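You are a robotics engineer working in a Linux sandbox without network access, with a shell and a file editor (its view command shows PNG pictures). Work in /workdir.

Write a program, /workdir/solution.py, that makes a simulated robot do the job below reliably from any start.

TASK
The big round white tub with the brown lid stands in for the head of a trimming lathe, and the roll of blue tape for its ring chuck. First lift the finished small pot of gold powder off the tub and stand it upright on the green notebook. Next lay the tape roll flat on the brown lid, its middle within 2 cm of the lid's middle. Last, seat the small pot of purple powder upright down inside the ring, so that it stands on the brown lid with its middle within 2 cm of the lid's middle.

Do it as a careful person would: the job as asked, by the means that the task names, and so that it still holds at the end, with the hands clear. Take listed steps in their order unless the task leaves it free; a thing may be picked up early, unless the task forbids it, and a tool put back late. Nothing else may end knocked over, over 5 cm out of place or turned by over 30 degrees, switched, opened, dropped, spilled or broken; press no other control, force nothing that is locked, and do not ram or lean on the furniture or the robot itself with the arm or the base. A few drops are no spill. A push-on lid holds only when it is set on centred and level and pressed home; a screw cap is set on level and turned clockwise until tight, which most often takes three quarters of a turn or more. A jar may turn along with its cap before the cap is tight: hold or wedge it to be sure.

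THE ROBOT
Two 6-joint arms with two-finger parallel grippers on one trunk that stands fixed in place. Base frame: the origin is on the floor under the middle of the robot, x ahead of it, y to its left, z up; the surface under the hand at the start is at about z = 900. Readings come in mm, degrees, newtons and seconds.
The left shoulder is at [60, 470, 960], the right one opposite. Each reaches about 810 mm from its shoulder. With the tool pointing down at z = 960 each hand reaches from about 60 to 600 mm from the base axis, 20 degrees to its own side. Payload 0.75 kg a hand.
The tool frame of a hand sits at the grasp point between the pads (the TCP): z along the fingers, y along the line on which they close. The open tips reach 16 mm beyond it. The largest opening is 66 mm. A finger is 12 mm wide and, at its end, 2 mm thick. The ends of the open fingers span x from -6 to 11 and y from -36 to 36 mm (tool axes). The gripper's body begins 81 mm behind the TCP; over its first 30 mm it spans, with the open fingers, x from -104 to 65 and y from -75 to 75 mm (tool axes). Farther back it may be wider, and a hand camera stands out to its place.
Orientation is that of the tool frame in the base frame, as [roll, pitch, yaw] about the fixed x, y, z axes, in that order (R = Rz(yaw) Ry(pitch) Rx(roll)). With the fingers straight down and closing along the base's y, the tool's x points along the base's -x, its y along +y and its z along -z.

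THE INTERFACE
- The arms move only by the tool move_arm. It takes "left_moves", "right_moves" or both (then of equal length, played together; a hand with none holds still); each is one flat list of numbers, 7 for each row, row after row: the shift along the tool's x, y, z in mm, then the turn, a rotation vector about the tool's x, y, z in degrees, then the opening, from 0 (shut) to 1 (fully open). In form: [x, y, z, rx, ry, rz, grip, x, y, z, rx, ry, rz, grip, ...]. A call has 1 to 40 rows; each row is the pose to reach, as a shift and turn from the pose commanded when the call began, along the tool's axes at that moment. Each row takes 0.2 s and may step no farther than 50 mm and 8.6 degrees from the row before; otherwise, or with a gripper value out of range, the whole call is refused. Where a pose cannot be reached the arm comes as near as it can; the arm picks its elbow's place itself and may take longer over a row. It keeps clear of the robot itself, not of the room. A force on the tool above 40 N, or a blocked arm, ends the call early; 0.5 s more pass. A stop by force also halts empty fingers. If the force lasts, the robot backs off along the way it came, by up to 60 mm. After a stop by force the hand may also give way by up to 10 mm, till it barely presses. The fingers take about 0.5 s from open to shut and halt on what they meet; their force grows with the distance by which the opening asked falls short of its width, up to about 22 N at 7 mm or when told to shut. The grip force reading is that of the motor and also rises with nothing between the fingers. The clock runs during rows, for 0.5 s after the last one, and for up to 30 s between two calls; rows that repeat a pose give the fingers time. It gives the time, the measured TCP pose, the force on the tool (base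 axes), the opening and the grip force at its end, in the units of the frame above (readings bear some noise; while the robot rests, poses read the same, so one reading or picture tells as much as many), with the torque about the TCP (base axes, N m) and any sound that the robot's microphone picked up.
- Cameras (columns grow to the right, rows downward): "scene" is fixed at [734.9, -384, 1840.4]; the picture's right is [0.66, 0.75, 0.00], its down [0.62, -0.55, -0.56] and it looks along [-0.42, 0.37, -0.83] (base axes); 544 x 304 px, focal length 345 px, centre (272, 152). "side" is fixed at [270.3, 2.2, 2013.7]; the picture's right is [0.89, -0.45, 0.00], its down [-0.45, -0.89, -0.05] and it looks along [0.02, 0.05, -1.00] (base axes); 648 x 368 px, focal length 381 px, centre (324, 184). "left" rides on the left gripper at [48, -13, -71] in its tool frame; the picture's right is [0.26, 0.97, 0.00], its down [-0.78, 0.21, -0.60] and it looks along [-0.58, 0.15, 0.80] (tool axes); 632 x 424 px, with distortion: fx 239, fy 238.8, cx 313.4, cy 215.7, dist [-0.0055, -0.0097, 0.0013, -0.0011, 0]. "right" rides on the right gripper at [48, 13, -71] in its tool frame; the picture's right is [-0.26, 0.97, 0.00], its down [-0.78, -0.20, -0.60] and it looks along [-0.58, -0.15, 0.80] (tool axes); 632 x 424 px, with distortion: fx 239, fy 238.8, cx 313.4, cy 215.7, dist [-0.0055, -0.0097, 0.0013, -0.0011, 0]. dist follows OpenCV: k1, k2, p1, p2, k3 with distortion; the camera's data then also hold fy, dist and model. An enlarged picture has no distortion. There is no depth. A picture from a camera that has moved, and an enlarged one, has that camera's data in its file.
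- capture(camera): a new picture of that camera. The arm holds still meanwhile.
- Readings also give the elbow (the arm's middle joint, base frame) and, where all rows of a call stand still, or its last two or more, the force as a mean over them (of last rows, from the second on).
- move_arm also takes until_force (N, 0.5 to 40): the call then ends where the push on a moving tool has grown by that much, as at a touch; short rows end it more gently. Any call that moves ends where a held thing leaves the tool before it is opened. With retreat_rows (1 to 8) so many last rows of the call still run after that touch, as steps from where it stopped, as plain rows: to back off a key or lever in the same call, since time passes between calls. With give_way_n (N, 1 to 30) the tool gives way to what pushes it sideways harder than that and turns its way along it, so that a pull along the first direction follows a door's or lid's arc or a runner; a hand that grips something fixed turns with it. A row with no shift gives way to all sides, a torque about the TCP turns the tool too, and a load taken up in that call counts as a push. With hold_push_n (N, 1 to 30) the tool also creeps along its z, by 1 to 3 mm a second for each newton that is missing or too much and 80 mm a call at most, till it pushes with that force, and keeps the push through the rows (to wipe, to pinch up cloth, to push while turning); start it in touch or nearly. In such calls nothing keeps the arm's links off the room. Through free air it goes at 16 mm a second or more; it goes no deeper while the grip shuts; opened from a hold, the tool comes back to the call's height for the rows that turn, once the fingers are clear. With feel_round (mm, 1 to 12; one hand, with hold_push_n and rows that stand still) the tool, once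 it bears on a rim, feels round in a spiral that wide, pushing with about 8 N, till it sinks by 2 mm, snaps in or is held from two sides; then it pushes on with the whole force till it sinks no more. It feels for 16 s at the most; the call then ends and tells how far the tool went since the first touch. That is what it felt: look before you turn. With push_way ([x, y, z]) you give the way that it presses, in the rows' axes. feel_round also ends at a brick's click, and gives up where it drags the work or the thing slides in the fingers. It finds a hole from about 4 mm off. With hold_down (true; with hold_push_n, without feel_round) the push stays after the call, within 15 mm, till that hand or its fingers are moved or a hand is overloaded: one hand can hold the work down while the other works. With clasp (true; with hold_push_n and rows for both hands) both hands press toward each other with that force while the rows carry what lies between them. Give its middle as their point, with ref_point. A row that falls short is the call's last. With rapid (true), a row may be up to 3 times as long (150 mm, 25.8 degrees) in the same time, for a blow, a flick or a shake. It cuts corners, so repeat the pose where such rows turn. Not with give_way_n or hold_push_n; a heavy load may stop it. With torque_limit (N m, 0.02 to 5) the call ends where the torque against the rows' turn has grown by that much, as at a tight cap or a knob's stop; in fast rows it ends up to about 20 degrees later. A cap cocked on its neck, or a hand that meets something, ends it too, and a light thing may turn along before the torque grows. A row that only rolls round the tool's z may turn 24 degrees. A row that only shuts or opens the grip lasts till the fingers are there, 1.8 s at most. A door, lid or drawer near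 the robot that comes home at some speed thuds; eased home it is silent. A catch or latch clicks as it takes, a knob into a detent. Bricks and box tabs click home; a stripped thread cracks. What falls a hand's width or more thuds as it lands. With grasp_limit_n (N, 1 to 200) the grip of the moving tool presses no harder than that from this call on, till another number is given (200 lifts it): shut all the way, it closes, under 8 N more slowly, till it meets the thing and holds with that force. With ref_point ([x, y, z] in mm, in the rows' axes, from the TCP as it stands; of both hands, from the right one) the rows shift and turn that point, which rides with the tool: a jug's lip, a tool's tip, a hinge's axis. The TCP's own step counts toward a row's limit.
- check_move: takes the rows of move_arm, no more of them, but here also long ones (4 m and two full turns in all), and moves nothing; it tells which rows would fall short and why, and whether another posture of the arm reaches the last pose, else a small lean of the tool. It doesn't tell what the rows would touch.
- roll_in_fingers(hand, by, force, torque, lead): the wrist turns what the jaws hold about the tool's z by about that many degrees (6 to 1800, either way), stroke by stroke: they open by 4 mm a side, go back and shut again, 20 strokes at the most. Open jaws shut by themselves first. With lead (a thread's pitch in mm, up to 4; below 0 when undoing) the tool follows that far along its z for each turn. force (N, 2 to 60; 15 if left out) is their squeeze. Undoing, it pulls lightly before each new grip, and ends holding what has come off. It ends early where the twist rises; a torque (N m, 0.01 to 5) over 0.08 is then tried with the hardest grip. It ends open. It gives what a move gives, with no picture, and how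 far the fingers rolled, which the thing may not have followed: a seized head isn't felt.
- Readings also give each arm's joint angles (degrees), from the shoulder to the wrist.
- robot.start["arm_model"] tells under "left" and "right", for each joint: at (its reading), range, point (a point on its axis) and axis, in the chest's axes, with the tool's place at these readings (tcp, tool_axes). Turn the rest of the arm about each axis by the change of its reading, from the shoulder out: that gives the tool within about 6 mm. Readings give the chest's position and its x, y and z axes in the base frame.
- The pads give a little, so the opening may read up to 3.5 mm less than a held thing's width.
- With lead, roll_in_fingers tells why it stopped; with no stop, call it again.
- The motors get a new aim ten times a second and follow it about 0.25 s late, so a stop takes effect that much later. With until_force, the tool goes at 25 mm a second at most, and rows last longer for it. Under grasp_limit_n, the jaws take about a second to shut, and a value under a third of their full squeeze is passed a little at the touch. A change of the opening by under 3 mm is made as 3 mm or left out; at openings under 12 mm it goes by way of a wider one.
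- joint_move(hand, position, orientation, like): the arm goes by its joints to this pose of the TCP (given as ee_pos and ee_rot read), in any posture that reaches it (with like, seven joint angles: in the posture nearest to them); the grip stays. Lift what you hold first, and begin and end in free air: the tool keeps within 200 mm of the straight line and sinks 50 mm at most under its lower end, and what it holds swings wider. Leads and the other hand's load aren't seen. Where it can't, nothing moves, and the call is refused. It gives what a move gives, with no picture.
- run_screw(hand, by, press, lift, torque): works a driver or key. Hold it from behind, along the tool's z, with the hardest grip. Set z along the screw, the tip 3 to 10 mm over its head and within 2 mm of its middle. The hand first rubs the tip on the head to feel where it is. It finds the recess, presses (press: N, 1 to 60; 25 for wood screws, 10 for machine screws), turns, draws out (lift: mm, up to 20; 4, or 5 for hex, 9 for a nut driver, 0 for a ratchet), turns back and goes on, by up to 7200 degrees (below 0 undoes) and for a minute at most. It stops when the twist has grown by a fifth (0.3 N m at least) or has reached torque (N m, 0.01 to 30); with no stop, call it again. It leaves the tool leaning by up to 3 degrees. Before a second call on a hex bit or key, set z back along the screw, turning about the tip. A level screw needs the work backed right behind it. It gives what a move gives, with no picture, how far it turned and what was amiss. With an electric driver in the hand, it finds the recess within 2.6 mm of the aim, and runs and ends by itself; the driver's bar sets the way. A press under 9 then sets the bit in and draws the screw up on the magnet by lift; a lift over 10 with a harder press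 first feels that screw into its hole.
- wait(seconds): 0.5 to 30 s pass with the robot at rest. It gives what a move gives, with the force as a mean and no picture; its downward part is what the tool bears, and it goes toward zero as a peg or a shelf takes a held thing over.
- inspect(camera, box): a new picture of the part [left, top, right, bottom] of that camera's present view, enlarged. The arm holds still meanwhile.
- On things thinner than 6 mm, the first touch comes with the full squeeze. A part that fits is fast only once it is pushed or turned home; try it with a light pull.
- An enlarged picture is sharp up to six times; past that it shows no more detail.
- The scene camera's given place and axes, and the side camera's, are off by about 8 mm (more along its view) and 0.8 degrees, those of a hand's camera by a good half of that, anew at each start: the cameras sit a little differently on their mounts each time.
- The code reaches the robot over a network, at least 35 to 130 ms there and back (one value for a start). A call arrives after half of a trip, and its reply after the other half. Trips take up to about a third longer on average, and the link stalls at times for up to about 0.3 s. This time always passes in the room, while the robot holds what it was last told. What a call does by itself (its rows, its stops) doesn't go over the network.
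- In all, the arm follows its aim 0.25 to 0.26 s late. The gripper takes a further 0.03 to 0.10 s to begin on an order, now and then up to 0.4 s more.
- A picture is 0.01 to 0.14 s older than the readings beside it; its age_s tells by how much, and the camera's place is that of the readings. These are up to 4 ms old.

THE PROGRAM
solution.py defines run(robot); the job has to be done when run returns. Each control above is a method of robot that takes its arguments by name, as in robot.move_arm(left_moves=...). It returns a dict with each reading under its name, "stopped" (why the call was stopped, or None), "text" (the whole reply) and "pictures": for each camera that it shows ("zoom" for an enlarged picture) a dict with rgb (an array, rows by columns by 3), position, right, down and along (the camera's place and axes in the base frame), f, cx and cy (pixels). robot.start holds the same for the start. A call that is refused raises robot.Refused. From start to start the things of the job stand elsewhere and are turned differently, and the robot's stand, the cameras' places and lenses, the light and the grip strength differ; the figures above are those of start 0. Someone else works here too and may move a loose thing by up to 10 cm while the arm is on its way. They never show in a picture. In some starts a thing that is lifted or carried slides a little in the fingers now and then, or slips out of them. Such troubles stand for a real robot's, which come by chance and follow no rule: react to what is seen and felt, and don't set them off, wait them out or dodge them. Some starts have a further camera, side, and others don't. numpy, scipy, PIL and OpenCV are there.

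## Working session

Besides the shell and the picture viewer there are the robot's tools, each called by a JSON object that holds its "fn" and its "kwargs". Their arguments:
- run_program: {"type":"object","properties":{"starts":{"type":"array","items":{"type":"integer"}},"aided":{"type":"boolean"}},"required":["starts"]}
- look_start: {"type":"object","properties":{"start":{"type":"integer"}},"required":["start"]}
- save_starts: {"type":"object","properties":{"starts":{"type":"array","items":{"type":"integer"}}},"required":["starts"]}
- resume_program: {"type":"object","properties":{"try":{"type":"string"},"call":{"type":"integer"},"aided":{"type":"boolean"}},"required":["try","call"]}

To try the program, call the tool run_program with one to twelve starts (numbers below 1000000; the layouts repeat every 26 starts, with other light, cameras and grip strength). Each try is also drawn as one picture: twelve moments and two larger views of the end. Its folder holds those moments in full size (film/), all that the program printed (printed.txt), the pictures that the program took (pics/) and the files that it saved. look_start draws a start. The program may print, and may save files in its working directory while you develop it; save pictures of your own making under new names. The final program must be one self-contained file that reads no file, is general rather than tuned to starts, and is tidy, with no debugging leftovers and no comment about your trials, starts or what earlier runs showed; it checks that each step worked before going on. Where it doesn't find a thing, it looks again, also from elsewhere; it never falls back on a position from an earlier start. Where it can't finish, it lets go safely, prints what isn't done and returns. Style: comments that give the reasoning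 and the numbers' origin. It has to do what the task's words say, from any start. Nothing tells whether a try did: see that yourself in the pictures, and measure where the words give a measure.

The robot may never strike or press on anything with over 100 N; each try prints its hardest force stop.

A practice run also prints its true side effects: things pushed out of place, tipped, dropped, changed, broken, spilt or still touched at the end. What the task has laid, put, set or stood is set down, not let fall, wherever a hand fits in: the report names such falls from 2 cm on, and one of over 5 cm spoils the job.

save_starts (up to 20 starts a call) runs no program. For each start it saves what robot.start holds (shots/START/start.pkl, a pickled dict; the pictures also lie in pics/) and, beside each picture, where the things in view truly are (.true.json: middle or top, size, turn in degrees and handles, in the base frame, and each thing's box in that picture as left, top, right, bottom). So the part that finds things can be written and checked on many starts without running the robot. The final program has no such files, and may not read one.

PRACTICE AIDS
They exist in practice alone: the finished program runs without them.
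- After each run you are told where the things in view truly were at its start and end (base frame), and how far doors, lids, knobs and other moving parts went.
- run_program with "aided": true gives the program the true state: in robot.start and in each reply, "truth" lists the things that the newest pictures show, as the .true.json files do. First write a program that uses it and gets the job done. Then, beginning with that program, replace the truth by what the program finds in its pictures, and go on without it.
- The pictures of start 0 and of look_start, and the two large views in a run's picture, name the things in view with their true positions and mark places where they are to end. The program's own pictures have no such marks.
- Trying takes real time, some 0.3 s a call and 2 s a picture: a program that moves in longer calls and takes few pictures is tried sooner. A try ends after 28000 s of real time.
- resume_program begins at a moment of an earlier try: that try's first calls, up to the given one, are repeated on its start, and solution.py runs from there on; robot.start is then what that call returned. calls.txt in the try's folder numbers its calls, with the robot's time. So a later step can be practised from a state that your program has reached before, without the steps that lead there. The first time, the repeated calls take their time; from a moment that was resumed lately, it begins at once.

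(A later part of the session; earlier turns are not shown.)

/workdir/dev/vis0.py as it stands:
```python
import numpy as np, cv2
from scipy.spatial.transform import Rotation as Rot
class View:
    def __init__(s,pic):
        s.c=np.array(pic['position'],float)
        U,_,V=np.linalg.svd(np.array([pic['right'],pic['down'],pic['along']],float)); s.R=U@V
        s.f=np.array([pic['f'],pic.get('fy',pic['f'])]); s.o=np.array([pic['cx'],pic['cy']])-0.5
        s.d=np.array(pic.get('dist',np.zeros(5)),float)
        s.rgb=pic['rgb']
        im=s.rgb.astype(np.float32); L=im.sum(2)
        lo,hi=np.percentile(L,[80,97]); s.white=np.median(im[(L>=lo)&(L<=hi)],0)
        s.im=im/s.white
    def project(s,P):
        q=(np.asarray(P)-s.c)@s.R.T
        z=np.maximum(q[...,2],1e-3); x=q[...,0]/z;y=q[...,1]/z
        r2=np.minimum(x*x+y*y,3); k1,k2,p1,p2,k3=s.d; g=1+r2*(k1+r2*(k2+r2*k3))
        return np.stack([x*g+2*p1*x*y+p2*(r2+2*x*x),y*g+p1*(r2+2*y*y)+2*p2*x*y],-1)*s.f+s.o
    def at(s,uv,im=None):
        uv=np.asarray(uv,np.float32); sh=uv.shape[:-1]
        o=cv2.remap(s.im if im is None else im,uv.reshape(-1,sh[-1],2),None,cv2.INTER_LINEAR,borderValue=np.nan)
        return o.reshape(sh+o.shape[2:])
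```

```bash
cd /workdir; cat dev/vision.py; cat dev/t_fixed.py
```

```text
import copy
from dataclasses import dataclass, field, replace

import cv2
import numpy as np
from scipy.spatial.transform import Rotation

UP = np.array([0.0, 0.0, 1.0])
TABLE = 900.0                       # height of the bench top, from the task

# Measures of the things. A thing's place is its "foot", the middle of its underside.
KIND = {"tub": "tub", "book": "book", "ring": "ring", "gold": "pot", "purple": "pot"}
HEIGHT = {"tub": 110.0, "book": 13.0, "ring": 25.0, "pot": 43.0}
RADIUS = {"tub": 72.0, "book": 130.0, "ring": 56.0, "pot": 25.5}    # book: half its diagonal
BOOK_HALF = np.array([77.5, 105.0])
LID_SKIRT = 18.0                    # the brown lid reaches this far down the tub
RING_BORE = 38.0                    # a 3 inch card core ...
RING_CORE = 41.0                    # ... with a 3 mm wall, outside which the roll is blue
POT_CAP = 11.0                      # height of a pot's silver cap
POT_RIM = 25.2                      # where the cap's rounded rim shows as an edge from above

# The part of the bench that the hands can work on: middle and radius.
BENCH_MIDDLE = np.array([380.0, 0.0])
BENCH_RADIUS = 560.0
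BENCH_DEPTH = 660.0


def unit(v):
    return v / np.maximum(np.linalg.norm(v, axis=-1, keepdims=True), 1e-9)


def turn(degrees):
    """The matrix of a rotation vector."""
    return Rotation.from_rotvec(np.radians(degrees)).as_matrix()


def turn_of(matrix):
    """The rotation vector of a matrix."""
    return np.degrees(Rotation.from_matrix(matrix).as_rotvec())


def apart(a, b):
    """Distance between two points as seen from above."""
    return float(np.linalg.norm((a - b)[:2]))


def ramp(x, low, high):
    return np.clip((x - low) / (high - low), 0.0, 1.0)


def compass(count):
    """Level unit vectors all round."""
    angle = np.linspace(0.0, 2 * np.pi, count, endpoint=False)
    return np.stack([np.cos(angle), np.sin(angle), 0 * angle], axis=1)


@dataclass
class Thing:
    name: str
    foot: np.ndarray
    axes: np.ndarray = field(default_factory=lambda: np.eye(3))
    held: bool = False

    @property
    def kind(self):
        return KIND[self.name]

    @property
    def top(self):
        return self.foot + HEIGHT[self.kind] * self.axes[:, 2]

    def place(self, points):
        """Points of the thing, from its own frame to the base frame."""
        return self.foot + points @ self.axes.T

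    def margin(self, point):
        """How far a point lies within the thing's outline, seen from above."""
        if self.kind == "book":
            return float(np.min(BOOK_HALF - np.abs((point - self.foot) @ self.axes)[:2]))
        return RADIUS[self.kind] - apart(point, self.foot)

    def outline(self, eye):
        """Points on the edges that show from `eye`, and the way outward at each (own frame)."""
        height = HEIGHT[self.kind]
        if self.kind == "book":
            out = np.repeat(compass(4), 24, axis=0)
            along = np.tile(np.linspace(-0.88, 0.88, 24), 4)[:, None] * np.cross(UP, out)
            return (out + along) * [*BOOK_HALF, 0] + height * UP, out
        out = compass(96)
        if self.kind == "pot":
            return POT_RIM * out + height * UP, out
        # Where the coloured wall faces the eye, the colour ends at the wall's lower edge.
        facing = out @ ((eye - self.foot) @ self.axes) > RADIUS[self.kind]
        wall = LID_SKIRT if self.kind == "tub" else height
        points = RADIUS[self.kind] * out + (height - wall * facing)[:, None] * UP
        if self.kind == "ring":
            return np.vstack([points, RING_CORE * out[::2] + height * UP]), np.vstack([out, -out[::2]])
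        return points, out


class View:
    """A picture, split by colour, with the camera that took it."""

    def __init__(self, picture):
        self.eye = np.array(picture["position"], float)
        self.axes = Rotation.from_matrix(
            np.array([picture["right"], picture["down"], picture["along"]], float).T).as_matrix()
        self.focal = np.array([picture["f"], picture.get("fy", picture["f"])])
        self.centre = np.array([picture["cx"], picture["cy"]]) - 0.5    # pixel middles are whole numbers
        self.dist = np.array(picture.get("dist", np.zeros(5)), float)
        # Corrections to the camera's pose are a tilt about this point and a change of height;
        # `doubt` is their covariance. A fixed camera is good to 0.8 degrees and 8 mm or more.
        self.pivot = self.eye
        self.doubt = np.diag([1.0, 1.0, 14.0]) ** 2

        # The white bench is the brightest colourless surface; dividing by it removes the
        # camera's brightness and colour cast.
        raw = np.asarray(picture["rgb"], np.float32)
        total = raw.sum(axis=2)
        plain = np.ptp(raw, axis=2) < 0.08 * total + 1
        bright = plain & (total >= 0.7 * np.percentile(total[plain], 98))
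        self.rgb = cv2.GaussianBlur(raw / np.maximum(np.median(raw[bright], axis=0), 1), (0, 0), 0.8)
        r, g, b = cv2.split(self.rgb)
        self.light = self.rgb.max(axis=2)
        # Differences of channels stay linear across a blurred edge, so they locate it ...
        self.contrast = {"tub": r - b, "ring": b - r, "book": 1.5 * g - 0.75 * (r + b)}
        # ... and shares of the total do not change in shade, so they tell what a pixel shows.
        # Each ramp lies at a quarter to a half of the colour's own value, which allows for
        # glare. The 0.2 keeps the grain of dark pixels from looking coloured.
        r, g, b = cv2.split(self.rgb / (self.rgb.sum(axis=2, keepdims=True) + 0.2))
        self.colour = {"tub": ramp(np.minimum(r - g, g - b), 0.015, 0.04),
                       "ring": ramp(np.minimum((b - g) / 2, g - r + 0.01), 0.02, 0.045),
                       "book": ramp(g - np.maximum(r, b), 0.03, 0.06),
                       "purple": ramp(np.minimum(r - g, (b - g) / 2), 0.012, 0.03)}
        spread = np.maximum(np.maximum(r, g), b) - np.minimum(np.minimum(r, g), b)
        self.bare = ramp(self.light, 0.45, 0.6) * (1 - ramp(spread, 0.035, 0.06))
        self.open = np.ones_like(self.light)        # 0 where a held thing blocks the view

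    def project(self, points):
        """Pixels of base-frame points; what is behind or far beside the lens falls outside."""
        local = (points - self.eye) @ self.axes
        depth = np.maximum(local[..., 2], 1e-3)
        x, y = np.clip(local[..., 0] / depth, -9, 9), np.clip(local[..., 1] / depth, -9, 9)
        k1, k2, p1, p2, k3 = self.dist
        r2 = np.minimum(x * x + y * y, 3.5)         # the picture's corners lie at about 3
        gain = 1 + r2 * (k1 + r2 * (k2 + r2 * k3))
        return self.centre + self.focal * np.stack(
            [x * gain + 2 * p1 * x * y + p2 * (r2 + 2 * x * x),
             y * gain + p1 * (r2 + 2 * y * y) + 2 * p2 * x * y], axis=-1)

    def normals(self, points, tangents, outward):
        """Pixels of points on an edge, and the edge's outward normals in the picture."""
        pixels = self.project(points)
        across = unit(self.project(points + tangents) - pixels)[:, ::-1] * [1, -1]
        sign = np.sum((self.project(points + outward) - pixels) * across, axis=1, keepdims=True)
        return pixels, np.where(sign < 0, -across, across)

    def corrected(self, change):
        """The same picture, its camera tilted about x and y and raised by `change`."""
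        view, tilt = copy.copy(self), turn([change[0], change[1], 0.0])
        view.pivot = self.pivot + change[2] * UP
        view.eye = view.pivot + tilt @ (self.eye - self.pivot)
        view.axes = tilt @ self.axes
        return view

    def silhouette(self, thing, radius, low, high):
        """Mask of a cylinder about the thing's axis."""
        rim = radius * compass(32)
        pixels = self.project(thing.place(np.vstack([rim + low * UP, rim + high * UP])))
        mask = np.zeros_like(self.light)
        cv2.fillConvexPoly(mask, cv2.convexHull(np.round(pixels).astype(np.int32)), 1.0)
        return mask

    def plan(self, middle, half, step):
        """A level square grid about `middle` (rows along y), and its pixels."""
        ticks = step * np.arange(-int(half / step), int(half / step) + 1)
        grid = middle + np.stack([*np.meshgrid(ticks, ticks), np.zeros((len(ticks),) * 2)], axis=-1)
        return grid, self.project(grid)


def sample(image, pixels, outside=0.0):
    """The image's values at an array (rows, columns, 2) of pixels."""
    return cv2.remap(image, pixels.astype(np.float32), None, cv2.INTER_LINEAR,
                     borderMode=cv2.BORDER_CONSTANT, borderValue=(outside,) * 4)


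def steepest(image, pixels, normals, reach, either_way=False):
    """Along each normal, the place within `reach` pixels where the image falls most over two
    pixels, and that fall. Of like edges the nearer one wins."""
    ticks = np.arange(-reach - 1, reach + 1.01, 0.25)
    profile = sample(image, pixels[:, None] + ticks[:, None] * normals[:, None], np.nan)
    fall = np.nan_to_num(profile[:, :-8] - profile[:, 8:])
    if either_way:
        fall = np.sqrt(np.mean(fall ** 2, axis=2))
    ticks = ticks[4:-4]
    best = np.argmax(fall * (1 - 0.3 * (ticks / reach) ** 2), axis=1)
    within = (best > 0) & (best < len(ticks) - 1)
    return pixels + ticks[best, None] * normals, fall[np.arange(len(best)), best] * within


@dataclass
class Trace:
    """Edges found for a thing: points of its outline, the pixels that show them, normals."""
    thing: Thing
    points: np.ndarray
    pixels: np.ndarray
    normals: np.ndarray
    share: float            # part of the outline that was found, less the part that is belied


def trace(view, thing, reach):
    points, out = thing.outline(view.eye)
    out = out @ thing.axes.T
    pixels, normals = view.normals(thing.place(points), np.cross(thing.axes[:, 2], out), out)
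    if thing.kind == "pot":
        # The mirror-like cap may be lighter or darker than what is behind it.
        edges, fall = steepest(view.rgb, pixels, normals, reach, either_way=True)
        good, belied = fall > 0.012, 0.0
    else:
        edges, fall = steepest(view.contrast[thing.kind], pixels, normals, reach)
        inner, outer = (edges - 2.5 * normals)[None], (edges + 2.5 * normals)[None]
        colour = view.colour[thing.kind]
        good = (fall > 0.04) & (sample(colour, inner)[0] > 0.4)
        if not thing.held:
            good &= sample(view.open, outer)[0] > 0.5
        belied = np.mean((sample(view.bare * view.open, (pixels - (reach + 1) * normals)[None])[0] > 0.7)
                         | (sample(colour * view.open, (pixels + (reach + 2) * normals)[None])[0] > 0.7))
    # An edge against something black may be a finger's edge, not the thing's.
    good &= sample(view.light, (edges + 3 * normals)[None])[0] > 0.25
    return Trace(thing, points[good], edges[good], normals[good], good.mean() - belied)


def freedom(thing):
    """How far a fit may shift (mm) and turn (degrees) a thing. A standing thing's height and
    level are given by what it stands on; a held one's are not."""
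    if thing.held:
        tilt = 10.0 if thing.kind == "ring" else 0.01
        return np.array([30, 30, 30, tilt, tilt, 0.01])
    return np.array([60, 60, 0.5, 0.01, 0.01, 20.0 if thing.kind == "book" else 0.01])


def adjust(view, traces, change, scale=1.0):
    """Fit the camera's tilt and height and the things' places to traced edges (Gauss-Newton).

    The things' sizes and the heights they stand at are known, so their apparent sizes and shapes
    tell how the camera really hangs. Starts from the camera correction `change`; misses well
    over `scale` pixels count little. Returns the correction, its covariance and the things.
    """
    size = 3 + 6 * len(traces)
    prior = np.diag(np.concatenate([np.zeros(3)] + [freedom(t.thing) ** -2.0 for t in traces]))
    prior[:3, :3] = np.linalg.inv(view.doubt)
    x = np.concatenate([change, np.zeros(size - 3)])

    def things():
        return [replace(t.thing, foot=t.thing.foot + d[:3], axes=turn(d[3:]) @ t.thing.axes)
                for t, d in zip(traces, x[3:].reshape(-1, 6))]

    for step in range(8):
        camera = view.corrected(x[:3])
        normal, right = prior.copy(), -prior @ x
        for k, (t, thing) in enumerate(zip(traces, things())):
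            points = thing.place(t.points)
            across = np.sum(camera.project(points + 0.1 * np.eye(4, 3)[:, None]) * t.normals, axis=2)
            miss = across[3] - np.sum(t.pixels * t.normals, axis=1)
            slope = (across[:3] - across[3]).T / 0.1
            rows = np.zeros((len(points), size))
            rows[:, :2] = -np.radians(np.cross(points - camera.pivot, slope))[:, :2]
            rows[:, 2] = -slope[:, 2]
            rows[:, 3 + 6 * k:9 + 6 * k] = np.hstack([slope, np.radians(np.cross(points - thing.foot, slope))])
            # Neighbouring edge points err alike, so each counts as if good to 1.5 pixels only;
            # those of a cap, whose rim shows as several close lines, to 4.
            weight = np.full(len(points), (4.0 if thing.kind == "pot" else 1.5) ** -2)
            weight /= 1 + (miss / (scale * max(1.0, 8.0 / 2 ** step))) ** 2
            normal += rows.T @ (weight[:, None] * rows)
            right -= rows.T @ (weight * miss)
        x = x + np.linalg.solve(normal, right)
    return x[:3], np.linalg.inv(normal)[:3, :3], things()


def refine(view, thing, change):
    """Pull a rough guess onto the picture's edges. Returns the last trace, and how many standard
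    deviations the camera had to give way for it."""
    pixel = np.linalg.norm(thing.top - view.eye) / view.focal[0]        # mm that a pixel spans there
    reaches = (3.0, 2.0) if thing.kind == "pot" else (max(4.0, 9 / pixel), max(3.0, 4 / pixel), 2.5)
    for reach in reaches:
        found = trace(view.corrected(change), thing, reach)
        change, _, (thing,) = adjust(view, [found], change, reach / 3)
    return trace(view.corrected(change), thing, 1.5), float(np.sqrt(change @ np.linalg.solve(view.doubt, change)))


def peaks(score, grid, count, gap):
    """The best few places in a map of scores, at least `gap` mm apart, as indices."""
    score, found = score.copy(), []
    for _ in range(count):
        best = np.unravel_index(np.argmax(score), score.shape)
        if score[best] <= 0:
            break
        found.append(best)
        score[np.linalg.norm(grid - grid[best], axis=2) < gap] = 0
    return found


def correlate(image, kernel):
    return cv2.filter2D(image, -1, kernel.astype(np.float32), borderType=cv2.BORDER_CONSTANT)


def guess_by_colour(view, name, middle, radius):
    """Likely places of the tub, the ring or the book, with their foot within `radius` of `middle`:
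    the picture is laid flat at the height of the thing's top and matched with its shape."""
    step, size = 3.0, RADIUS[name] + 25
    grid, pixels = view.plan(middle + HEIGHT[name] * UP, radius + size, step)
    colour = sample(view.colour[name] * view.open, pixels)
    evidence = colour - 0.7 * sample(view.bare * view.open, pixels)     # black and hidden parts count 0
    offsets = view.plan(np.zeros(3), size, step)[0]
    if name == "book":
        yaws = [turn([0, 0, yaw]) for yaw in range(0, 180, 10)]
        depths = [np.min(BOOK_HALF - np.abs(offsets @ yaw)[..., :2], axis=2) for yaw in yaws]
    else:
        yaws, depths = [np.eye(3)], [RADIUS[name] - np.linalg.norm(offsets, axis=2)]
    scores = []
    for depth in depths:
        # Only the outer 16 mm count for round things: the ring's wall, or what it leaves of the lid.
        body = (depth > 0) & ((depth < 16) | (name == "book"))
        beside = (depth < -8) & (depth > -24)
        if name == "ring":
            beside |= depth > 24
        scores.append(correlate(evidence, body / body.sum()) - correlate(colour, beside / beside.sum()))
    score = (np.max(scores, axis=0) - 0.08) * (np.linalg.norm((grid - middle)[..., :2], axis=2) <= radius)
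    return [(Thing(name, grid[at] - HEIGHT[name] * UP, yaws[np.argmax([s[at] for s in scores])]), 0.0, 0.0)
            for at in peaks(score * (grid[..., 0] < BENCH_DEPTH), grid, 3, 25.0)]


def guess_by_rim(view, name, middle, radius, rise):
    """Likely places of a pot. Its silver cap can be as light as the bench, so what is matched is
    the direction of even faint edges, which all round a cap point to its middle. The cap may lie
    up to `rise` mm higher or lower than thought; returns (pot, rise found, roundness)."""
    top = middle + HEIGHT["pot"] * UP
    drop = view.eye[2] - top[2]
    if drop < 30:
        return []
    step = max(np.linalg.norm(top - view.eye) / view.focal[0], 0.55, radius / 250)
    grid, pixels = view.plan(top, radius + 1.4 * POT_RIM, step)
    flat = cv2.GaussianBlur(sample(view.rgb, pixels, np.nan), (0, 0), 0.7)
    gx, gy = (np.nan_to_num(cv2.Sobel(flat, -1, *order, scale=1 / 8)) for order in ((1, 0), (0, 1)))
    # Doubling the angle makes light-to-dark and dark-to-light alike. Edges saturate from a
    # slope of about 0.6 % of white a pixel, just above the grain.
    strength = np.mean(gx * gx + gy * gy, axis=2) + 0.006 ** 2
    cos2, sin2 = np.mean(gx * gx - gy * gy, axis=2) / strength, np.mean(2 * gx * gy, axis=2) / strength
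    offsets = view.plan(np.zeros(3), 1.4 * POT_RIM, step)[0]
    reach, angle = np.linalg.norm(offsets, axis=2), 2 * np.arctan2(offsets[..., 1], offsets[..., 0])
    spread = np.clip(rise / drop, 0.0, 0.25)
    scales = 1 + np.linspace(-spread, spread, 2 * int(np.ceil(spread * POT_RIM / step)) + 1)
    scores = []
    for scale in scales:
        ring = np.exp(-0.5 * ((reach - scale * POT_RIM) / (0.8 * step)) ** 2)
        ring /= ring.sum()
        scores.append(correlate(cos2, ring * np.cos(angle)) + correlate(sin2, ring * np.sin(angle)))
    score = (np.max(scores, axis=0) - 0.2) * (np.linalg.norm((grid - middle)[..., :2], axis=2) <= radius)
    found = []
    for at in peaks(score * (grid[..., 0] < BENCH_DEPTH), grid, 4, 15.0):
        # A cap that looks too large is nearer along the same line of sight.
        cap = view.eye + (grid[at] - view.eye) / scales[np.argmax([s[at] for s in scores])]
        found.append((Thing(name, np.array([*cap[:2], middle[2]])), cap[2] - top[2], score[at] + 0.2))
    return found


def purple_area(view, pot):
    """Square mm of purple that show where this pot's glass should be."""
    glass = view.silhouette(pot, RADIUS["pot"] + 2, 0.0, HEIGHT["pot"] - POT_CAP)
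    return float(np.sum(glass * view.colour["purple"]) * (np.linalg.norm(pot.foot - view.eye) / view.focal[0]) ** 2)


def search(view, name, middle, radius, held=False):
    """Candidates for a thing with its foot level with `middle` and within `radius` of it,
    the best first, as (merit, trace)."""
    if KIND[name] == "pot":
        rise = 14.0 if held else 3.0 + 2.5 * np.sqrt(view.doubt[2, 2]) + np.radians(
            2 * np.sqrt(view.doubt[0, 0] + view.doubt[1, 1])) * apart(middle, view.pivot)
        guesses = guess_by_rim(view, name, middle, radius, rise)
    else:
        guesses = guess_by_colour(view, name, middle, radius)
    found = []
    for thing, rise, roundness in guesses:
        if held:
            thing, rise = replace(thing, foot=thing.foot + rise * UP, held=True), 0.0
        result, strain = refine(view, thing, np.array([0.0, 0.0, -rise]))
        merit = roundness if thing.kind == "pot" else result.share
        DEBUG(view, name, result, strain, merit)
        if strain < 4.0 and merit > (0.4 if thing.kind == "pot" else 0.2):
            found.append((merit, result))
    return sorted(found, key=lambda entry: -entry[0])


def DEBUG(*a): pass
import pickle,json,sys,time;sys.path.insert(0,'dev')
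import vision as V
from vision import *
np.set_printoptions(precision=1,suppress=True,linewidth=200)
def truth(T):
    o={}
    for t in T:
        n={'notebook':'book','masking tape':'ring','shea butter tub':'tub'}.get(t['name'])
        if t['name']=='small mica jar': n='gold' if t['centre'][2]>1000 else 'purple'
        if n: o[n]=np.array([*t['centre'][:2],t['foot_top_z'][0]])
    return o
if __name__=='__main__':
  S={}
  for i in range(40):
    s=pickle.load(open(f'shots/{i}/start.pkl','rb'))
    T=truth(json.load(open(f'shots/{i}/pics/000_scene.true.json'))['things'])
    for cam in ('scene','side'):
        v=View(s['pictures'][cam])
        for n in ('tub','ring','book'):
            C=[]; V.DEBUG=lambda view,name,r,st,m:C.append((m,st,apart(r.thing.foot,T[n])))
            t0=time.time(); search(v,n,np.array([380,0,900.]),560); 
            g=max([c for c in C if c[2]<40],default=(-9,0,0)); b=max([c for c in C if c[2]>=40],default=(-9,0,0))
            S.setdefault((cam,n),[]).append((*g,b[0],time.time()-t0))
            if g[0]<0.5 or b[0]>0.1: print(i,cam,n,np.round(g,2).tolist(),np.round(b,2).tolist())
  np.set_printoptions(precision=2)
  for k,a in S.items(): print(k,'median',np.median(a,0),'max',np.max(a,0))
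```

```bash
cd /workdir; cat dev/fing3.py; cat dev/jl.py; cat dev/lm.py; cat dev/m.py; cat dev/truecam.py
```

```text
import pickle,json,sys,glob,copy;sys.path.insert(0,'dev')
from vis0 import *
from scipy.optimize import least_squares
np.set_printoptions(precision=2,suppress=True,linewidth=200)
D=[];M={'left':[],'right':[]}
for h in('left','right'):
    shs={sg:np.load(f'/tmp/tip_{h}_{sg}.npy',allow_pickle=True).item()['sh'] for sg in(-1,1)}
    for i in range(40):
        s=pickle.load(open(f'shots/{i}/start.pkl','rb')); v=View(s['pictures'][h])
        p=np.array(s[h+'_ee_pos']);R=Rot.from_euler('xyz',s[h+'_ee_rot'],degrees=True).as_matrix()
        v.c=R.T@(v.c-p); v.R=v.R@R; M[h].append(np.r_[v.c,v.R[2]*57.3])
        v.L=cv2.GaussianBlur(np.minimum(v.im.max(2),0.8),(0,0),0.7)
        D.append((h,v,{sg:shs[sg][i] for sg in shs}))
    print(h,np.mean(M[h],0),np.std(M[h],0))
# model: A,B shared; C, D per near/far finger (z fixed at -4)
def pts(m,h,sg):
    A=np.array([m[0],33.4,16]);B=np.array([-m[0],33.4+m[1],16+m[2]])
    C=np.array([m[3],m[4],-4]); Dd=np.array([m[5],m[6],-4])
    return np.array([C,A,B,Dd])*[1,sg,1]
def samples(V):
    P=[];Q=[]
    for k,(a,b) in enumerate(zip(V[:-1],V[1:])):
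        f=np.linspace(.25,.75,4) if k==1 else np.linspace(.1,.9,10)
        P.append(a+(b-a)*f[:,None]);Q.append(P[-1]+(b-a)*.01)
    return np.vstack(P),np.vstack(Q)
m=np.array([5.2,0,0,9,41,-8,34.5,0,0,0.]); T=np.zeros((len(D),3))+[-3,0,0]
for it,rng in enumerate((8,6,4,3,2.5)):
    obs=[]
    for (h,v,sh),t in zip(D,T):
        o=[]
        for sg in(-1,1):
            P,Q=samples(pts(m,h,sg)); uv=v.project(P-t); d=v.project(Q-t)-uv; n=np.stack([d[:,1],-d[:,0]],1)*-sg; n/=np.linalg.norm(n,axis=1)[:,None]
            if it==0: uv=uv+sh[sg]
            s=np.arange(-rng-1,rng+1.1,.25); pr=v.at(uv[:,None]+s[None,:,None]*n[:,None],v.L); g=np.nan_to_num(pr[:,8:]-pr[:,:-8])
            o.append((uv+s[4:-4][g.argmax(1)][:,None]*n,n,g.max(1)>0.15))
        obs.append(o)
    def res(k,m,t):
        h,v,_=D[k]
        return np.concatenate([((v.project(samples(pts(m,h,sg))[0]-t)-e)*n).sum(1)*ok for sg,(e,n,ok) in zip((-1,1),obs[k])]+[t/4*.5])
    from scipy.sparse import lil_matrix
    S=lil_matrix((51*len(D),10+3*len(D)));S[:,:10]=1
    for k in range(len(D)): S[51*k:51*k+51,10+3*k:13+3*k]=1
    r=least_squares(lambda x:np.concatenate([res(k,x[:10],x[10+3*k:13+3*k]) for k in range(len(D))]),np.r_[m,T.ravel()],jac_sparsity=S,loss='soft_l1',f_scale=.5,max_nfev=25)
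    m=r.x[:10];T=r.x[10:].reshape(-1,3)
    print(m,'res',np.median(abs(r.fun)),np.mean([o[2].mean() for ob in obs for o in ob]),'T',T[:40].mean(0),T[40:].mean(0),T.std(0),abs(T).max(0))
print(T[0],T[40])
import pickle,sys,glob,numpy as np
from scipy.spatial.transform import Rotation as Rot
from scipy.optimize import least_squares
J=[0,1,3,4,5,6]
def fk(m,q):
    R=np.eye(3);t=np.zeros(3)
    for j,qi in zip(J,q):
        a=np.array(m['axis'][j]);p=np.array(m['point'][j])
        r=Rot.from_rotvec(a/np.linalg.norm(a)*np.radians(qi-m['at'][j])).as_matrix()
        t=R@(p-r@p)+t;R=R@r
    return R@np.array(m['tcp'])+t+[0,0,960],R@np.array(m['tool_axes']).T
def ik(m,p,R,q0):
    def f(q):
        a,B=fk(m,q); return np.r_[a-p,200*Rot.from_matrix(B@R.T).as_rotvec()]
    return least_squares(f,q0).x
if __name__=='__main__':
    np.set_printoptions(precision=2,suppress=True,linewidth=200,sign=' ',floatmode='fixed')
    D=pickle.load(open(glob.glob(f'runs/{sys.argv[1]}*')[0]+'/log.pkl','rb'))
    last={}
    for e in [e for e in D['log'] if e['kind']=='move'][int(sys.argv[2]):int(sys.argv[3])]:
        h=e['h'];m=D['start']['arm_model'][h];r=e['reply']
        q=np.array(r[h+'_joint angles'])[J]; qm=ik(m,np.array(r[h+'_ee_pos']),Rot.from_euler('xyz',r[h+'_ee_rot'],degrees=True).as_matrix(),q)
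        qc=ik(m,e['cp'],e['cR'],q)
        print(h[0],f"{e['tag']:9s}",'dq',qm-last.get(h,qm),'cmd-q',qc-qm)
        last[h]=qm
import sys,cv2,numpy as np,pickle,glob
# montage of logged pictures: run ncols scale tags...
run=glob.glob(f'/workdir/runs/{sys.argv[1]}*')[0];n=int(sys.argv[2]);sc=float(sys.argv[3]);tags=sys.argv[4:]
L=pickle.load(open(glob.glob(run+'/**/log.pkl',recursive=True)[0],'rb'))['log']
ims=[]
for e in L:
    if e['kind']=='pic' and (not tags or e['tag'] in tags):
        im=cv2.resize(e['pic']['rgb'][:,:,::-1],None,fx=sc,fy=sc,interpolation=cv2.INTER_AREA if sc<1 else cv2.INTER_CUBIC)
        cv2.putText(im,e['tag'],(3,14),0,0.5,(0,0,255),1); ims.append(im)
h=max(i.shape[0] for i in ims);w=max(i.shape[1] for i in ims)
M=np.zeros((h*((len(ims)+n-1)//n),w*n,3),np.uint8)
for k,im in enumerate(ims): M[k//n*h:k//n*h+im.shape[0],k%n*w:k%n*w+im.shape[1]]=im
cv2.imwrite('/tmp/m.png',M)
import sys,cv2,numpy as np
# montage: out ncols scale files...
out=sys.argv[1];n=int(sys.argv[2]);sc=float(sys.argv[3])
ims=[]
for f in sys.argv[4:]:
    im=cv2.imread(f); im=cv2.resize(im,None,fx=sc,fy=sc,interpolation=cv2.INTER_AREA if sc<1 else cv2.INTER_CUBIC)
    t=f.split('/'); cv2.putText(im,(t[1][:14]+' ' if t[0]=='runs' else '')+t[-1][:-4],(3,14),0,0.45,(0,255,255),1); ims.append(im)
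h=max(i.shape[0] for i in ims);w=max(i.shape[1] for i in ims)
M=np.zeros((h*((len(ims)+n-1)//n),w*n,3),np.uint8)
for k,im in enumerate(ims): M[k//n*h:k//n*h+im.shape[0],k%n*w:k%n*w+im.shape[1]]=im
cv2.imwrite(out,M)
import pickle,json,sys,glob,copy;sys.path.insert(0,'dev')
from vis0 import *
from scipy.optimize import least_squares
PH=np.linspace(0,2*np.pi,90,endpoint=False); U=np.stack([np.cos(PH),np.sin(PH),0*PH],1)
def cyl(c,r,z0,z1,cam):
    P=np.array([c[0],c[1],z1])+r*U
    face=((cam-P)*U).sum(1)>0
    P[face,2]=z0
    return P,U
def model(T,v,held=()):
    im=v.im; out=[]
    for t in T:
        if t['name'] in held or t.get('tilt',0)>2: continue
        c=t['centre']
        if t['name']=='shea butter tub': out.append((*cyl(c,72,992,1010,v.c),'brown'))
        if t['name']=='masking tape':
            z=t['foot_top_z']; out.append((*cyl(c,56,z[0],z[1],v.c),'blue')); P,_=cyl(c,41,z[1],z[1],v.c); out.append((P,-U,'blue'))
        if t['name']=='notebook':
            R=Rot.from_euler('z',t['yaw'],degrees=True).as_matrix();P=[];N=[]
            for s in np.linspace(-.85,.85,20):
                P+=[[77.5,105*s,0],[77.5*s,105,0],[77.5*s,-105,0]];N+=[[1,0,0],[0,1,0],[0,-1,0]]
            out.append((np.array(P)@R.T+[c[0],c[1],913],np.array(N)@R.T,'green'))
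    return out
def feats(v):
    im=cv2.GaussianBlur(v.im,(0,0),0.8); r,g,b=im.transpose(2,0,1)
    return dict(brown=np.clip(r-b,0,None),blue=np.clip(b-r,0,None),green=np.clip(g-(r+b)/2-abs(r-b),0,None)*1.5,lum=im.mean(2))
def moved(v,x):
    w=copy.copy(v); w.c=v.c+x[:3]; w.R=v.R@Rot.from_rotvec(x[3:],degrees=True).as_matrix().T; return w
def truecam(v,T,held=(),x0=None):
    F=feats(v); x=np.zeros(6) if x0 is None else x0.copy()
    for rng in (40,30,20,12,8,5,3,3):
        w=moved(v,x); PP=[];NN=[];EE=[];K=[]
        for k,(P,N,f) in enumerate(model(T,w,held)):
            uv=w.project(P); t=w.project(P+np.cross([0,0,1],N))-uv; n=np.stack([t[:,1],-t[:,0]],1); n/=np.linalg.norm(n,axis=1)[:,None]+1e-9
            n*=np.sign(((w.project(P+N)-uv)*n).sum(1))[:,None]
            s=np.arange(-rng-1,rng+1.1,.25); pr=v.at(uv[:,None]+s[None,:,None]*n[:,None],F[f])
            g=np.nan_to_num(pr[:,:-8]-pr[:,8:]); j=g.argmax(1); e=uv+s[4:-4][j][:,None]*n
            lum=v.at((e+n*4)[None],F['lum'])[0]
            ok=(g.max(1)>0.06)&(lum>0.3)&((P-w.c)@w.R[2]>20)
            PP.append(P[ok]);NN.append(n[ok]);EE.append(e[ok]);K+=[k]*ok.sum()
        P,n,e=map(np.concatenate,(PP,NN,EE))
        if len(P)<30: return None
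        fun=lambda x:np.r_[((moved(v,x).project(P)-e)*n).sum(1),x[:3]/30,x[3:]/8]
        r=least_squares(fun,x,loss='cauchy',f_scale=max(rng/6,.5)); x=r.x
    cov=np.linalg.inv(r.jac.T@r.jac)
    return x,np.median(abs(r.fun[:-6])),np.sqrt(np.diag(cov)),np.bincount(K)
if __name__=='__main__':
    np.set_printoptions(precision=1,suppress=True,linewidth=200)
    run=glob.glob(f'runs/{sys.argv[1]}*')[0]
    D=pickle.load(open(run+'/log.pkl','rb'))
    for e in D['log']:
        if e['kind']!='pic': continue
        v=View(e['pic']); h=e['h']; T=e['truth']
        o=truecam(v,T)
        if o is None: continue
        x,res,sd,K=o
        if sd[3:].max()>1.0: continue
        p=np.array(e['reply'][h+'_ee_pos']);R=Rot.from_euler('xyz',e['reply'][h+'_ee_rot'],degrees=True).as_matrix()
        tcp=v.c+x[:3]+Rot.from_rotvec(x[3:],degrees=True).apply(p-v.c)-p
        print(h[0],f"{e['tag']:9s}",'cam',x[:3],'rot',x[3:],'| tcp',tcp,'tool',R.T@tcp,R.T@x[3:],f'res {res:.2f} sd {sd[3:].max():.2f}',K)
```

```bash
cd /workdir; python3 dev/lm.py 004 4 0.75 gold130 gold80 gold40 gold0 goldheld nb120 nb10 goldback tapehi tape90 tape45 tape0; cp /tmp/m.png /tmp/m1.png; python3 dev/lm.py 004 4 0.75 tapeheld tapelift lid25 tapeback purhi pur130 pur80 pur40 pur0 purlift ring40 purback; cp /tmp/m.png /tmp/m2.png; ls runs/004_start0; cat runs/004_start0/printed.txt | head -70
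```

```text
calls.txt
film
film.png
log.pkl
pics
printed.txt
solution.py
[37.9, -35.2, 0.0, 113.0, -23.0, 69.6, -142.5]
[38.8, -34.6, 0.0, 113.1, -23.8, 69.8, -142.2]
lean 45
right gold130 [ 3.806e+02 -4.000e-01  1.141e+03] 1 err [-0.6  0.2 -0.5] lag [-0.8 -2.1 -3.3] F [-8.8, -18.5, -11.3] q [63.1, 18.0, 0.0, 61.4, -24.4, 62.7, -145.7] 65.9 20.5
right gold80 [ 410.5   18.5 1105.7] 4 err [ 0.9  0.3 -1.9] lag [ 1.5  2.8 -9.9] F [0.3, 1.9, 1.0] q [60.8, 24.6, 0.0, 58.1, -23.4, 59.1, -146.9] 65.9 25.5
right gold40 [ 434.3   33.7 1077.4] 4 err [ 1.   0.8 -3.9] lag [  1.2   2.9 -11.5] F [1.3, 1.1, -0.6] q [59.2, 30.5, 0.0, 54.2, -22.7, 56.7, -147.8] 65.9 30.6
right gold0 [ 458.2   48.9 1049.1] 4 err [ 0.5 -0.6 -6.6] lag [  0.5   0.8 -14.4] F [-3.7, -7.0, -4.0] q [57.8, 36.8, 0.0, 49.1, -22.0, 55.3, -148.9] 65.9 35.6
grip 0 46.4 21.8
right lift [ 458.2   48.9 1069.1] 0 err [0.3 0.8 4.6] lag [ 1.  -0.8 -0.9] F [-1.4, -3.6, 3.7] q [58.0, 37.6, 0.0, 42.1, -21.2, 60.2, -150.8] 46.4 39.2
right nb120 [ 376.  -197.7 1072.1] 0 err [ 3.8  1.8 -8.1] lag [  3.8   1.8 -12.1] F [8.8, 11.7, 2.2] q [50.2, -10.9, 0.0, 112.0, -30.7, 43.6, -135.2] 46.4 42.2
right nb30 [ 376.  -197.7  982.1] 2 err [-1.3 -0.2 -2.1] lag [ 1.4 -2.7 -0.1] F [-1.2, -4.4, -0.3] q [50.8, -6.6, 0.0, 125.3, -47.9, 29.0, -113.9] 46.4 46.1
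right nb10 [ 376.  -197.7  962.1] 1 err [-0.  -0.2  0.6] lag [ 1.9 -1.6  3.6] F [-1.0, 1.8, 6.7] q [50.6, -4.7, 0.0, 127.2, -54.1, 26.2, -107.2] 46.4 47.9
right nb5 [ 376.  -197.7  957.1] 2 err [-2.   0.1 -2.3] lag [-0.6 -1.9  0.2] F [-5.3, -6.9, -0.7] q [50.8, -4.0, 0.0, 128.1, -56.3, 25.5, -104.6] 46.4 51.2
right nb0 [ 376.  -197.7  952.1] 0 err [-0.6 -0.5 -0.4] lag [-1.3 -2.4 -0.2] F [-7.2, -5.3, 3.6] q [50.6, -3.5, 0.0, 128.1, -56.7, 25.3, -104.3] 46.4 52.3
right nb-3 [ 376.  -197.7  949.1] 0 err [ 0.3 -0.1  1.1] lag [-1.  -2.4  0.8] F [-6.2, -3.7, 3.3] q [50.6, -3.1, 0.0, 128.0, -57.5, 25.1, -103.6] 46.4 53.3
grip 1 65.5 0.0
right back [ 323.1 -217.7 1028.7] 0 err [ 2.  -2.5 -7.5] lag [  2.   -2.5 -11.5] F [3.2, 1.6, -10.6] q [56.7, -18.5, 0.0, 127.5, -39.9, 41.1, -120.9] 65.5 56.5
right home [ 320. -470. 1150.] 0 err [0.8 1.1 0.1] lag [ 0.8  1.1 -3.9] F [1.7, 2.4, -7.5] q [18.0, -38.9, 0.0, 114.9, -24.7, 72.7, -141.6] 65.5 59.8
lean 32
left tapehi [ 346.1  395.6 1099.9] 0 err [-3.   0.1  8.5] lag [-3.   0.1  4.5] F [0.8, -1.7, 8.4] q [21.8, -32.3, 0.0, 116.5, -11.6, 65.0, -157.0] 65.9 61.1
left tape90 [ 377.9  395.  1009. ] 2 err [0.5 0.1 0. ] lag [-0.4  0.   4.1] F [0.8, -1.7, 7.4] q [18.6, -23.8, 0.0, 129.6, -12.9, 43.2, -155.2] 46.1 64.3
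left tape45 [377.9 395.  964. ] 4 err [-1.   0.7 -0.6] lag [-3.4  1.8 -2.7] F [-8.0, 4.4, -6.7] q [18.6, -20.1, 0.0, 135.6, -15.6, 34.8, -151.7] 46.1 69.3
left tape0 [377.9 395.  919. ] 2 err [ 0.1 -0.3 -0.8] lag [ 1.6 -0.3  3.9] F [3.0, -0.9, 7.8] q [18.7, -14.7, 0.0, 141.3, -23.0, 23.6, -143.3] 46.1 72.0
grip 0 18.4 22.0
STOP clock: 76.0
left_ee_pos: [376.7, 395.0, 1052.8]
left_ee_rot: [-180.0, -30.8, -0.9]
left_wrist_force: [-2.7, 1.9, -2.7]
left_torque: [-0.17, -0.2, -0.07]
left_opening: 0.0
left_grip_force: 17.2
left_joint angles: [18.9, -24.8, 0.0, 121.1, -11.2, 54.6, -157.9]
left_elbow: [-8.0, 493.0, 1256.9]
right_ee_pos: [319.7, -469.3, 1154.1]
right_ee_rot: [179.7, -39.8, -19.8]
right_wrist_force: [0.8, -2.7, -0
left lift [ 377.9  395.  1059. ] 0 err [-1.2  0.  -6.2] lag [0. 0. 0.] F [-2.7, 1.9, -2.7] q [18.9, -24.8, 0.0, 121.1, -11.2, 54.6, -157.9] 0.0 76.0
left lid25 [ 480.9   92.1 1054. ] 2 err [-0.4 -1.7  0. ] lag [-0.8 -1.9 -2.5] F [-0.7, -1.0, 2.1] q [45.6, 21.9, 0.0, 66.6, -11.5, 61.9, -158.1] 0.0 81.7
left lid10 [ 480.9   92.1 1039. ] 0 err [ 0.2 -0.6  0.4] lag [-0.6 -2.5 -2.1] F [7.6, -7.9, 6.5] q [45.5, 21.9, 0.0, 69.4, -11.6, 59.3, -157.9] 0.0 82.7
left lid5 [ 480.9   92.1 1034. ] 2 err [ 0.5  0.7 -1.2] lag [ 1.9 -0.7 -6.1] F [1.1, -0.5, -1.0] q [45.3, 21.8, 0.0, 70.6, -11.7, 58.2, -157.6] 0.0 86.0
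left lid0 [ 480.9   92.1 1029. ] 0 err [0.3 0.8 2.4] lag [ 2.2  0.1 -3.7] F [9.8, -9.3, 6.7] q [45.3, 21.8, 0.0, 70.9, -11.8, 58.1, -157.4] 0.0 87.0
left lid-3 [ 480.9   92.1 1026. ] 0 err [0.4 0.3 1.4] lag [ 2.6  0.4 -2.3] F [8.1, -7.3, 7.0] q [45.4, 21.8, 0.0, 71.7, -12.0, 57.0, -157.1] 0.0 88.0
grip 0.5 33.1 0.0
left up [ 480.9   92.1 1059. ] 0 err [-1.8  1.3 -9.4] lag [  1.1   1.3 -12.6] F [-8.3, 9.7, -10.5] q [45.6, 21.8, 0.0, 67.2, -11.7, 62.3, -158.1] 33.1 90.7
left back [ 447.7  108.6 1138.4] 0 err [  5.8  -3.1 -15.7] lag [  5.8  -3.1 -19.7] F [-1.5, 2.4, -10.3] q [47.0, 18.6, 0.0, 57.9, -11.6, 76.0, -159.3] 65.9 92.2
lean 32
left purhi [ 320.   184.6 1120.4] 0 err [ 2.3 -6.2 -1.9] lag [ 2.3 -6.2 -5.9] F [8.1, -11.2, 9.5] q [55.8, -11.0, 0.0, 96.4, -16.7, 68.2, -148.2] 65.9 94.4
left pur130 [ 286.6  200.9 1049.8] 4 err [-0.5  0.6 -0.8] lag [-0.8  0.  -6.8] F [-0.6, -1.1, -5.3] q [59.7, -18.1, 0.0, 116.5, -20.9, 56.7, -138.9] 65.9 99.8
left pur80 [ 310.5  189.3 1007.4] 4 err [-1.   1.8 -2.2] lag [ 0.5  3.  -2.7] F [-5.0, 8.5, -7.1] q [56.6, -12.2, 0.0, 119.9, -22.2, 46.7, -137.8] 65.9 105.0
left pur40 [329.5 180.  973.5] 4 err [-0.5  0.  -1.7] lag [0.8 1.1 0.7] F [-0.4, 2.2, 0.3] q [54.8, -6.4, 0.0, 120.8, -24.5, 39.2, -135.8] 65.9 110.1
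left pur0 [348.6 170.7 939.5] 4 err [ 0.7 -0.9 -0.1] lag [-0.3  0.4 -2.2] F [-2.4, 0.4, 0.6] q [52.8, 0.3, 0.0, 119.8, -26.3, 33.9, -134.6] 65.9 115.1
grip 0 49.3 21.7
left lift [ 348.6  170.7 1094.5] 0 err [ -0.3  -2.1 -10.1] lag [ -0.3  -2.1 -14.1] F [0.0, 0.2, -10.4] q [53.2, -6.4, 0.0, 98.0, -16.6, 62.2, -148.6] 49.3 118.7
left ring40 [ 458.6   50.7 1089.5] 1 err [0.  0.3 0.6] lag [-0.9 -0.6 -3.8] F [-15.6, 19.0, -12.4] q [50.9, 26.5, 0.0, 52.4, -13.6, 72.3, -155.1] 49.3 121.7
left ring20 [ 458.6   50.7 1069.5] 2 err [-0.1  1.4 -5.2] lag [  3.3  -2.9 -19.6] F [4.5, -4.3, -3.1] q [50.8, 26.5, 0.0, 56.9, -13.8, 69.3, -154.2] 49.3 125.2
left ring10 [ 458.6   50.7 1059.5] 2 err [-0.7  0.3 -4. ] lag [  1.5  -3.6 -18.8] F [14.2, -18.0, 6.8] q [50.9, 26.4, 0.0, 58.7, -13.9, 67.7, -153.8] 49.3 128.7
left ring5 [ 458.6   50.7 1054.5] 2 err [-0.2 -0.1  2.5] lag [ -0.2  -2.3 -12.2] F [3.8, -5.6, 1.9] q [50.9, 26.3, 0.0, 58.7, -13.9, 67.4, -153.8] 49.3 132.0
left ring0 [ 458.6   50.7 1049.5] 0 err [ 0.6 -1.4  0.8] lag [  0.5  -3.7 -11.5] F [13.8, -16.8, 7.7] q [50.8, 26.3, 0.0, 60.1, -14.0, 65.9, -153.7] 49.3 133.1
left ring-3 [ 458.6   50.7 1046.5] 0 err [ 0.6 -0.6  2.7] lag [ 1.1 -4.3 -8.8] F [14.5, -20.3, 10.7] q [50.8, 25.9, 0.0, 61.0, -14.1, 65.0, -153.3] 49.3 134.1
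grip 0.92 60.5 0.0
left back [ 425.3   67.2 1128.9] 0 err [  3.6  -4.  -17.5] lag [  3.6  -4.  -21.5] F [-1.7, 3.1, -10.3] q [52.8, 22.0, 0.0, 54.8, -14.4, 76.8, -153.6] 60.5 137.1
left home [ 320.  470. 1150.] 0 err [ 1.7 -1.5  4. ] lag [ 1.7 -1.5  0. ] F [6.1, -5.5, 10.7] q [17.7, -38.9, 0.0, 114.2, -24.2, 72.7, -141.8] 60.5 141.4
```

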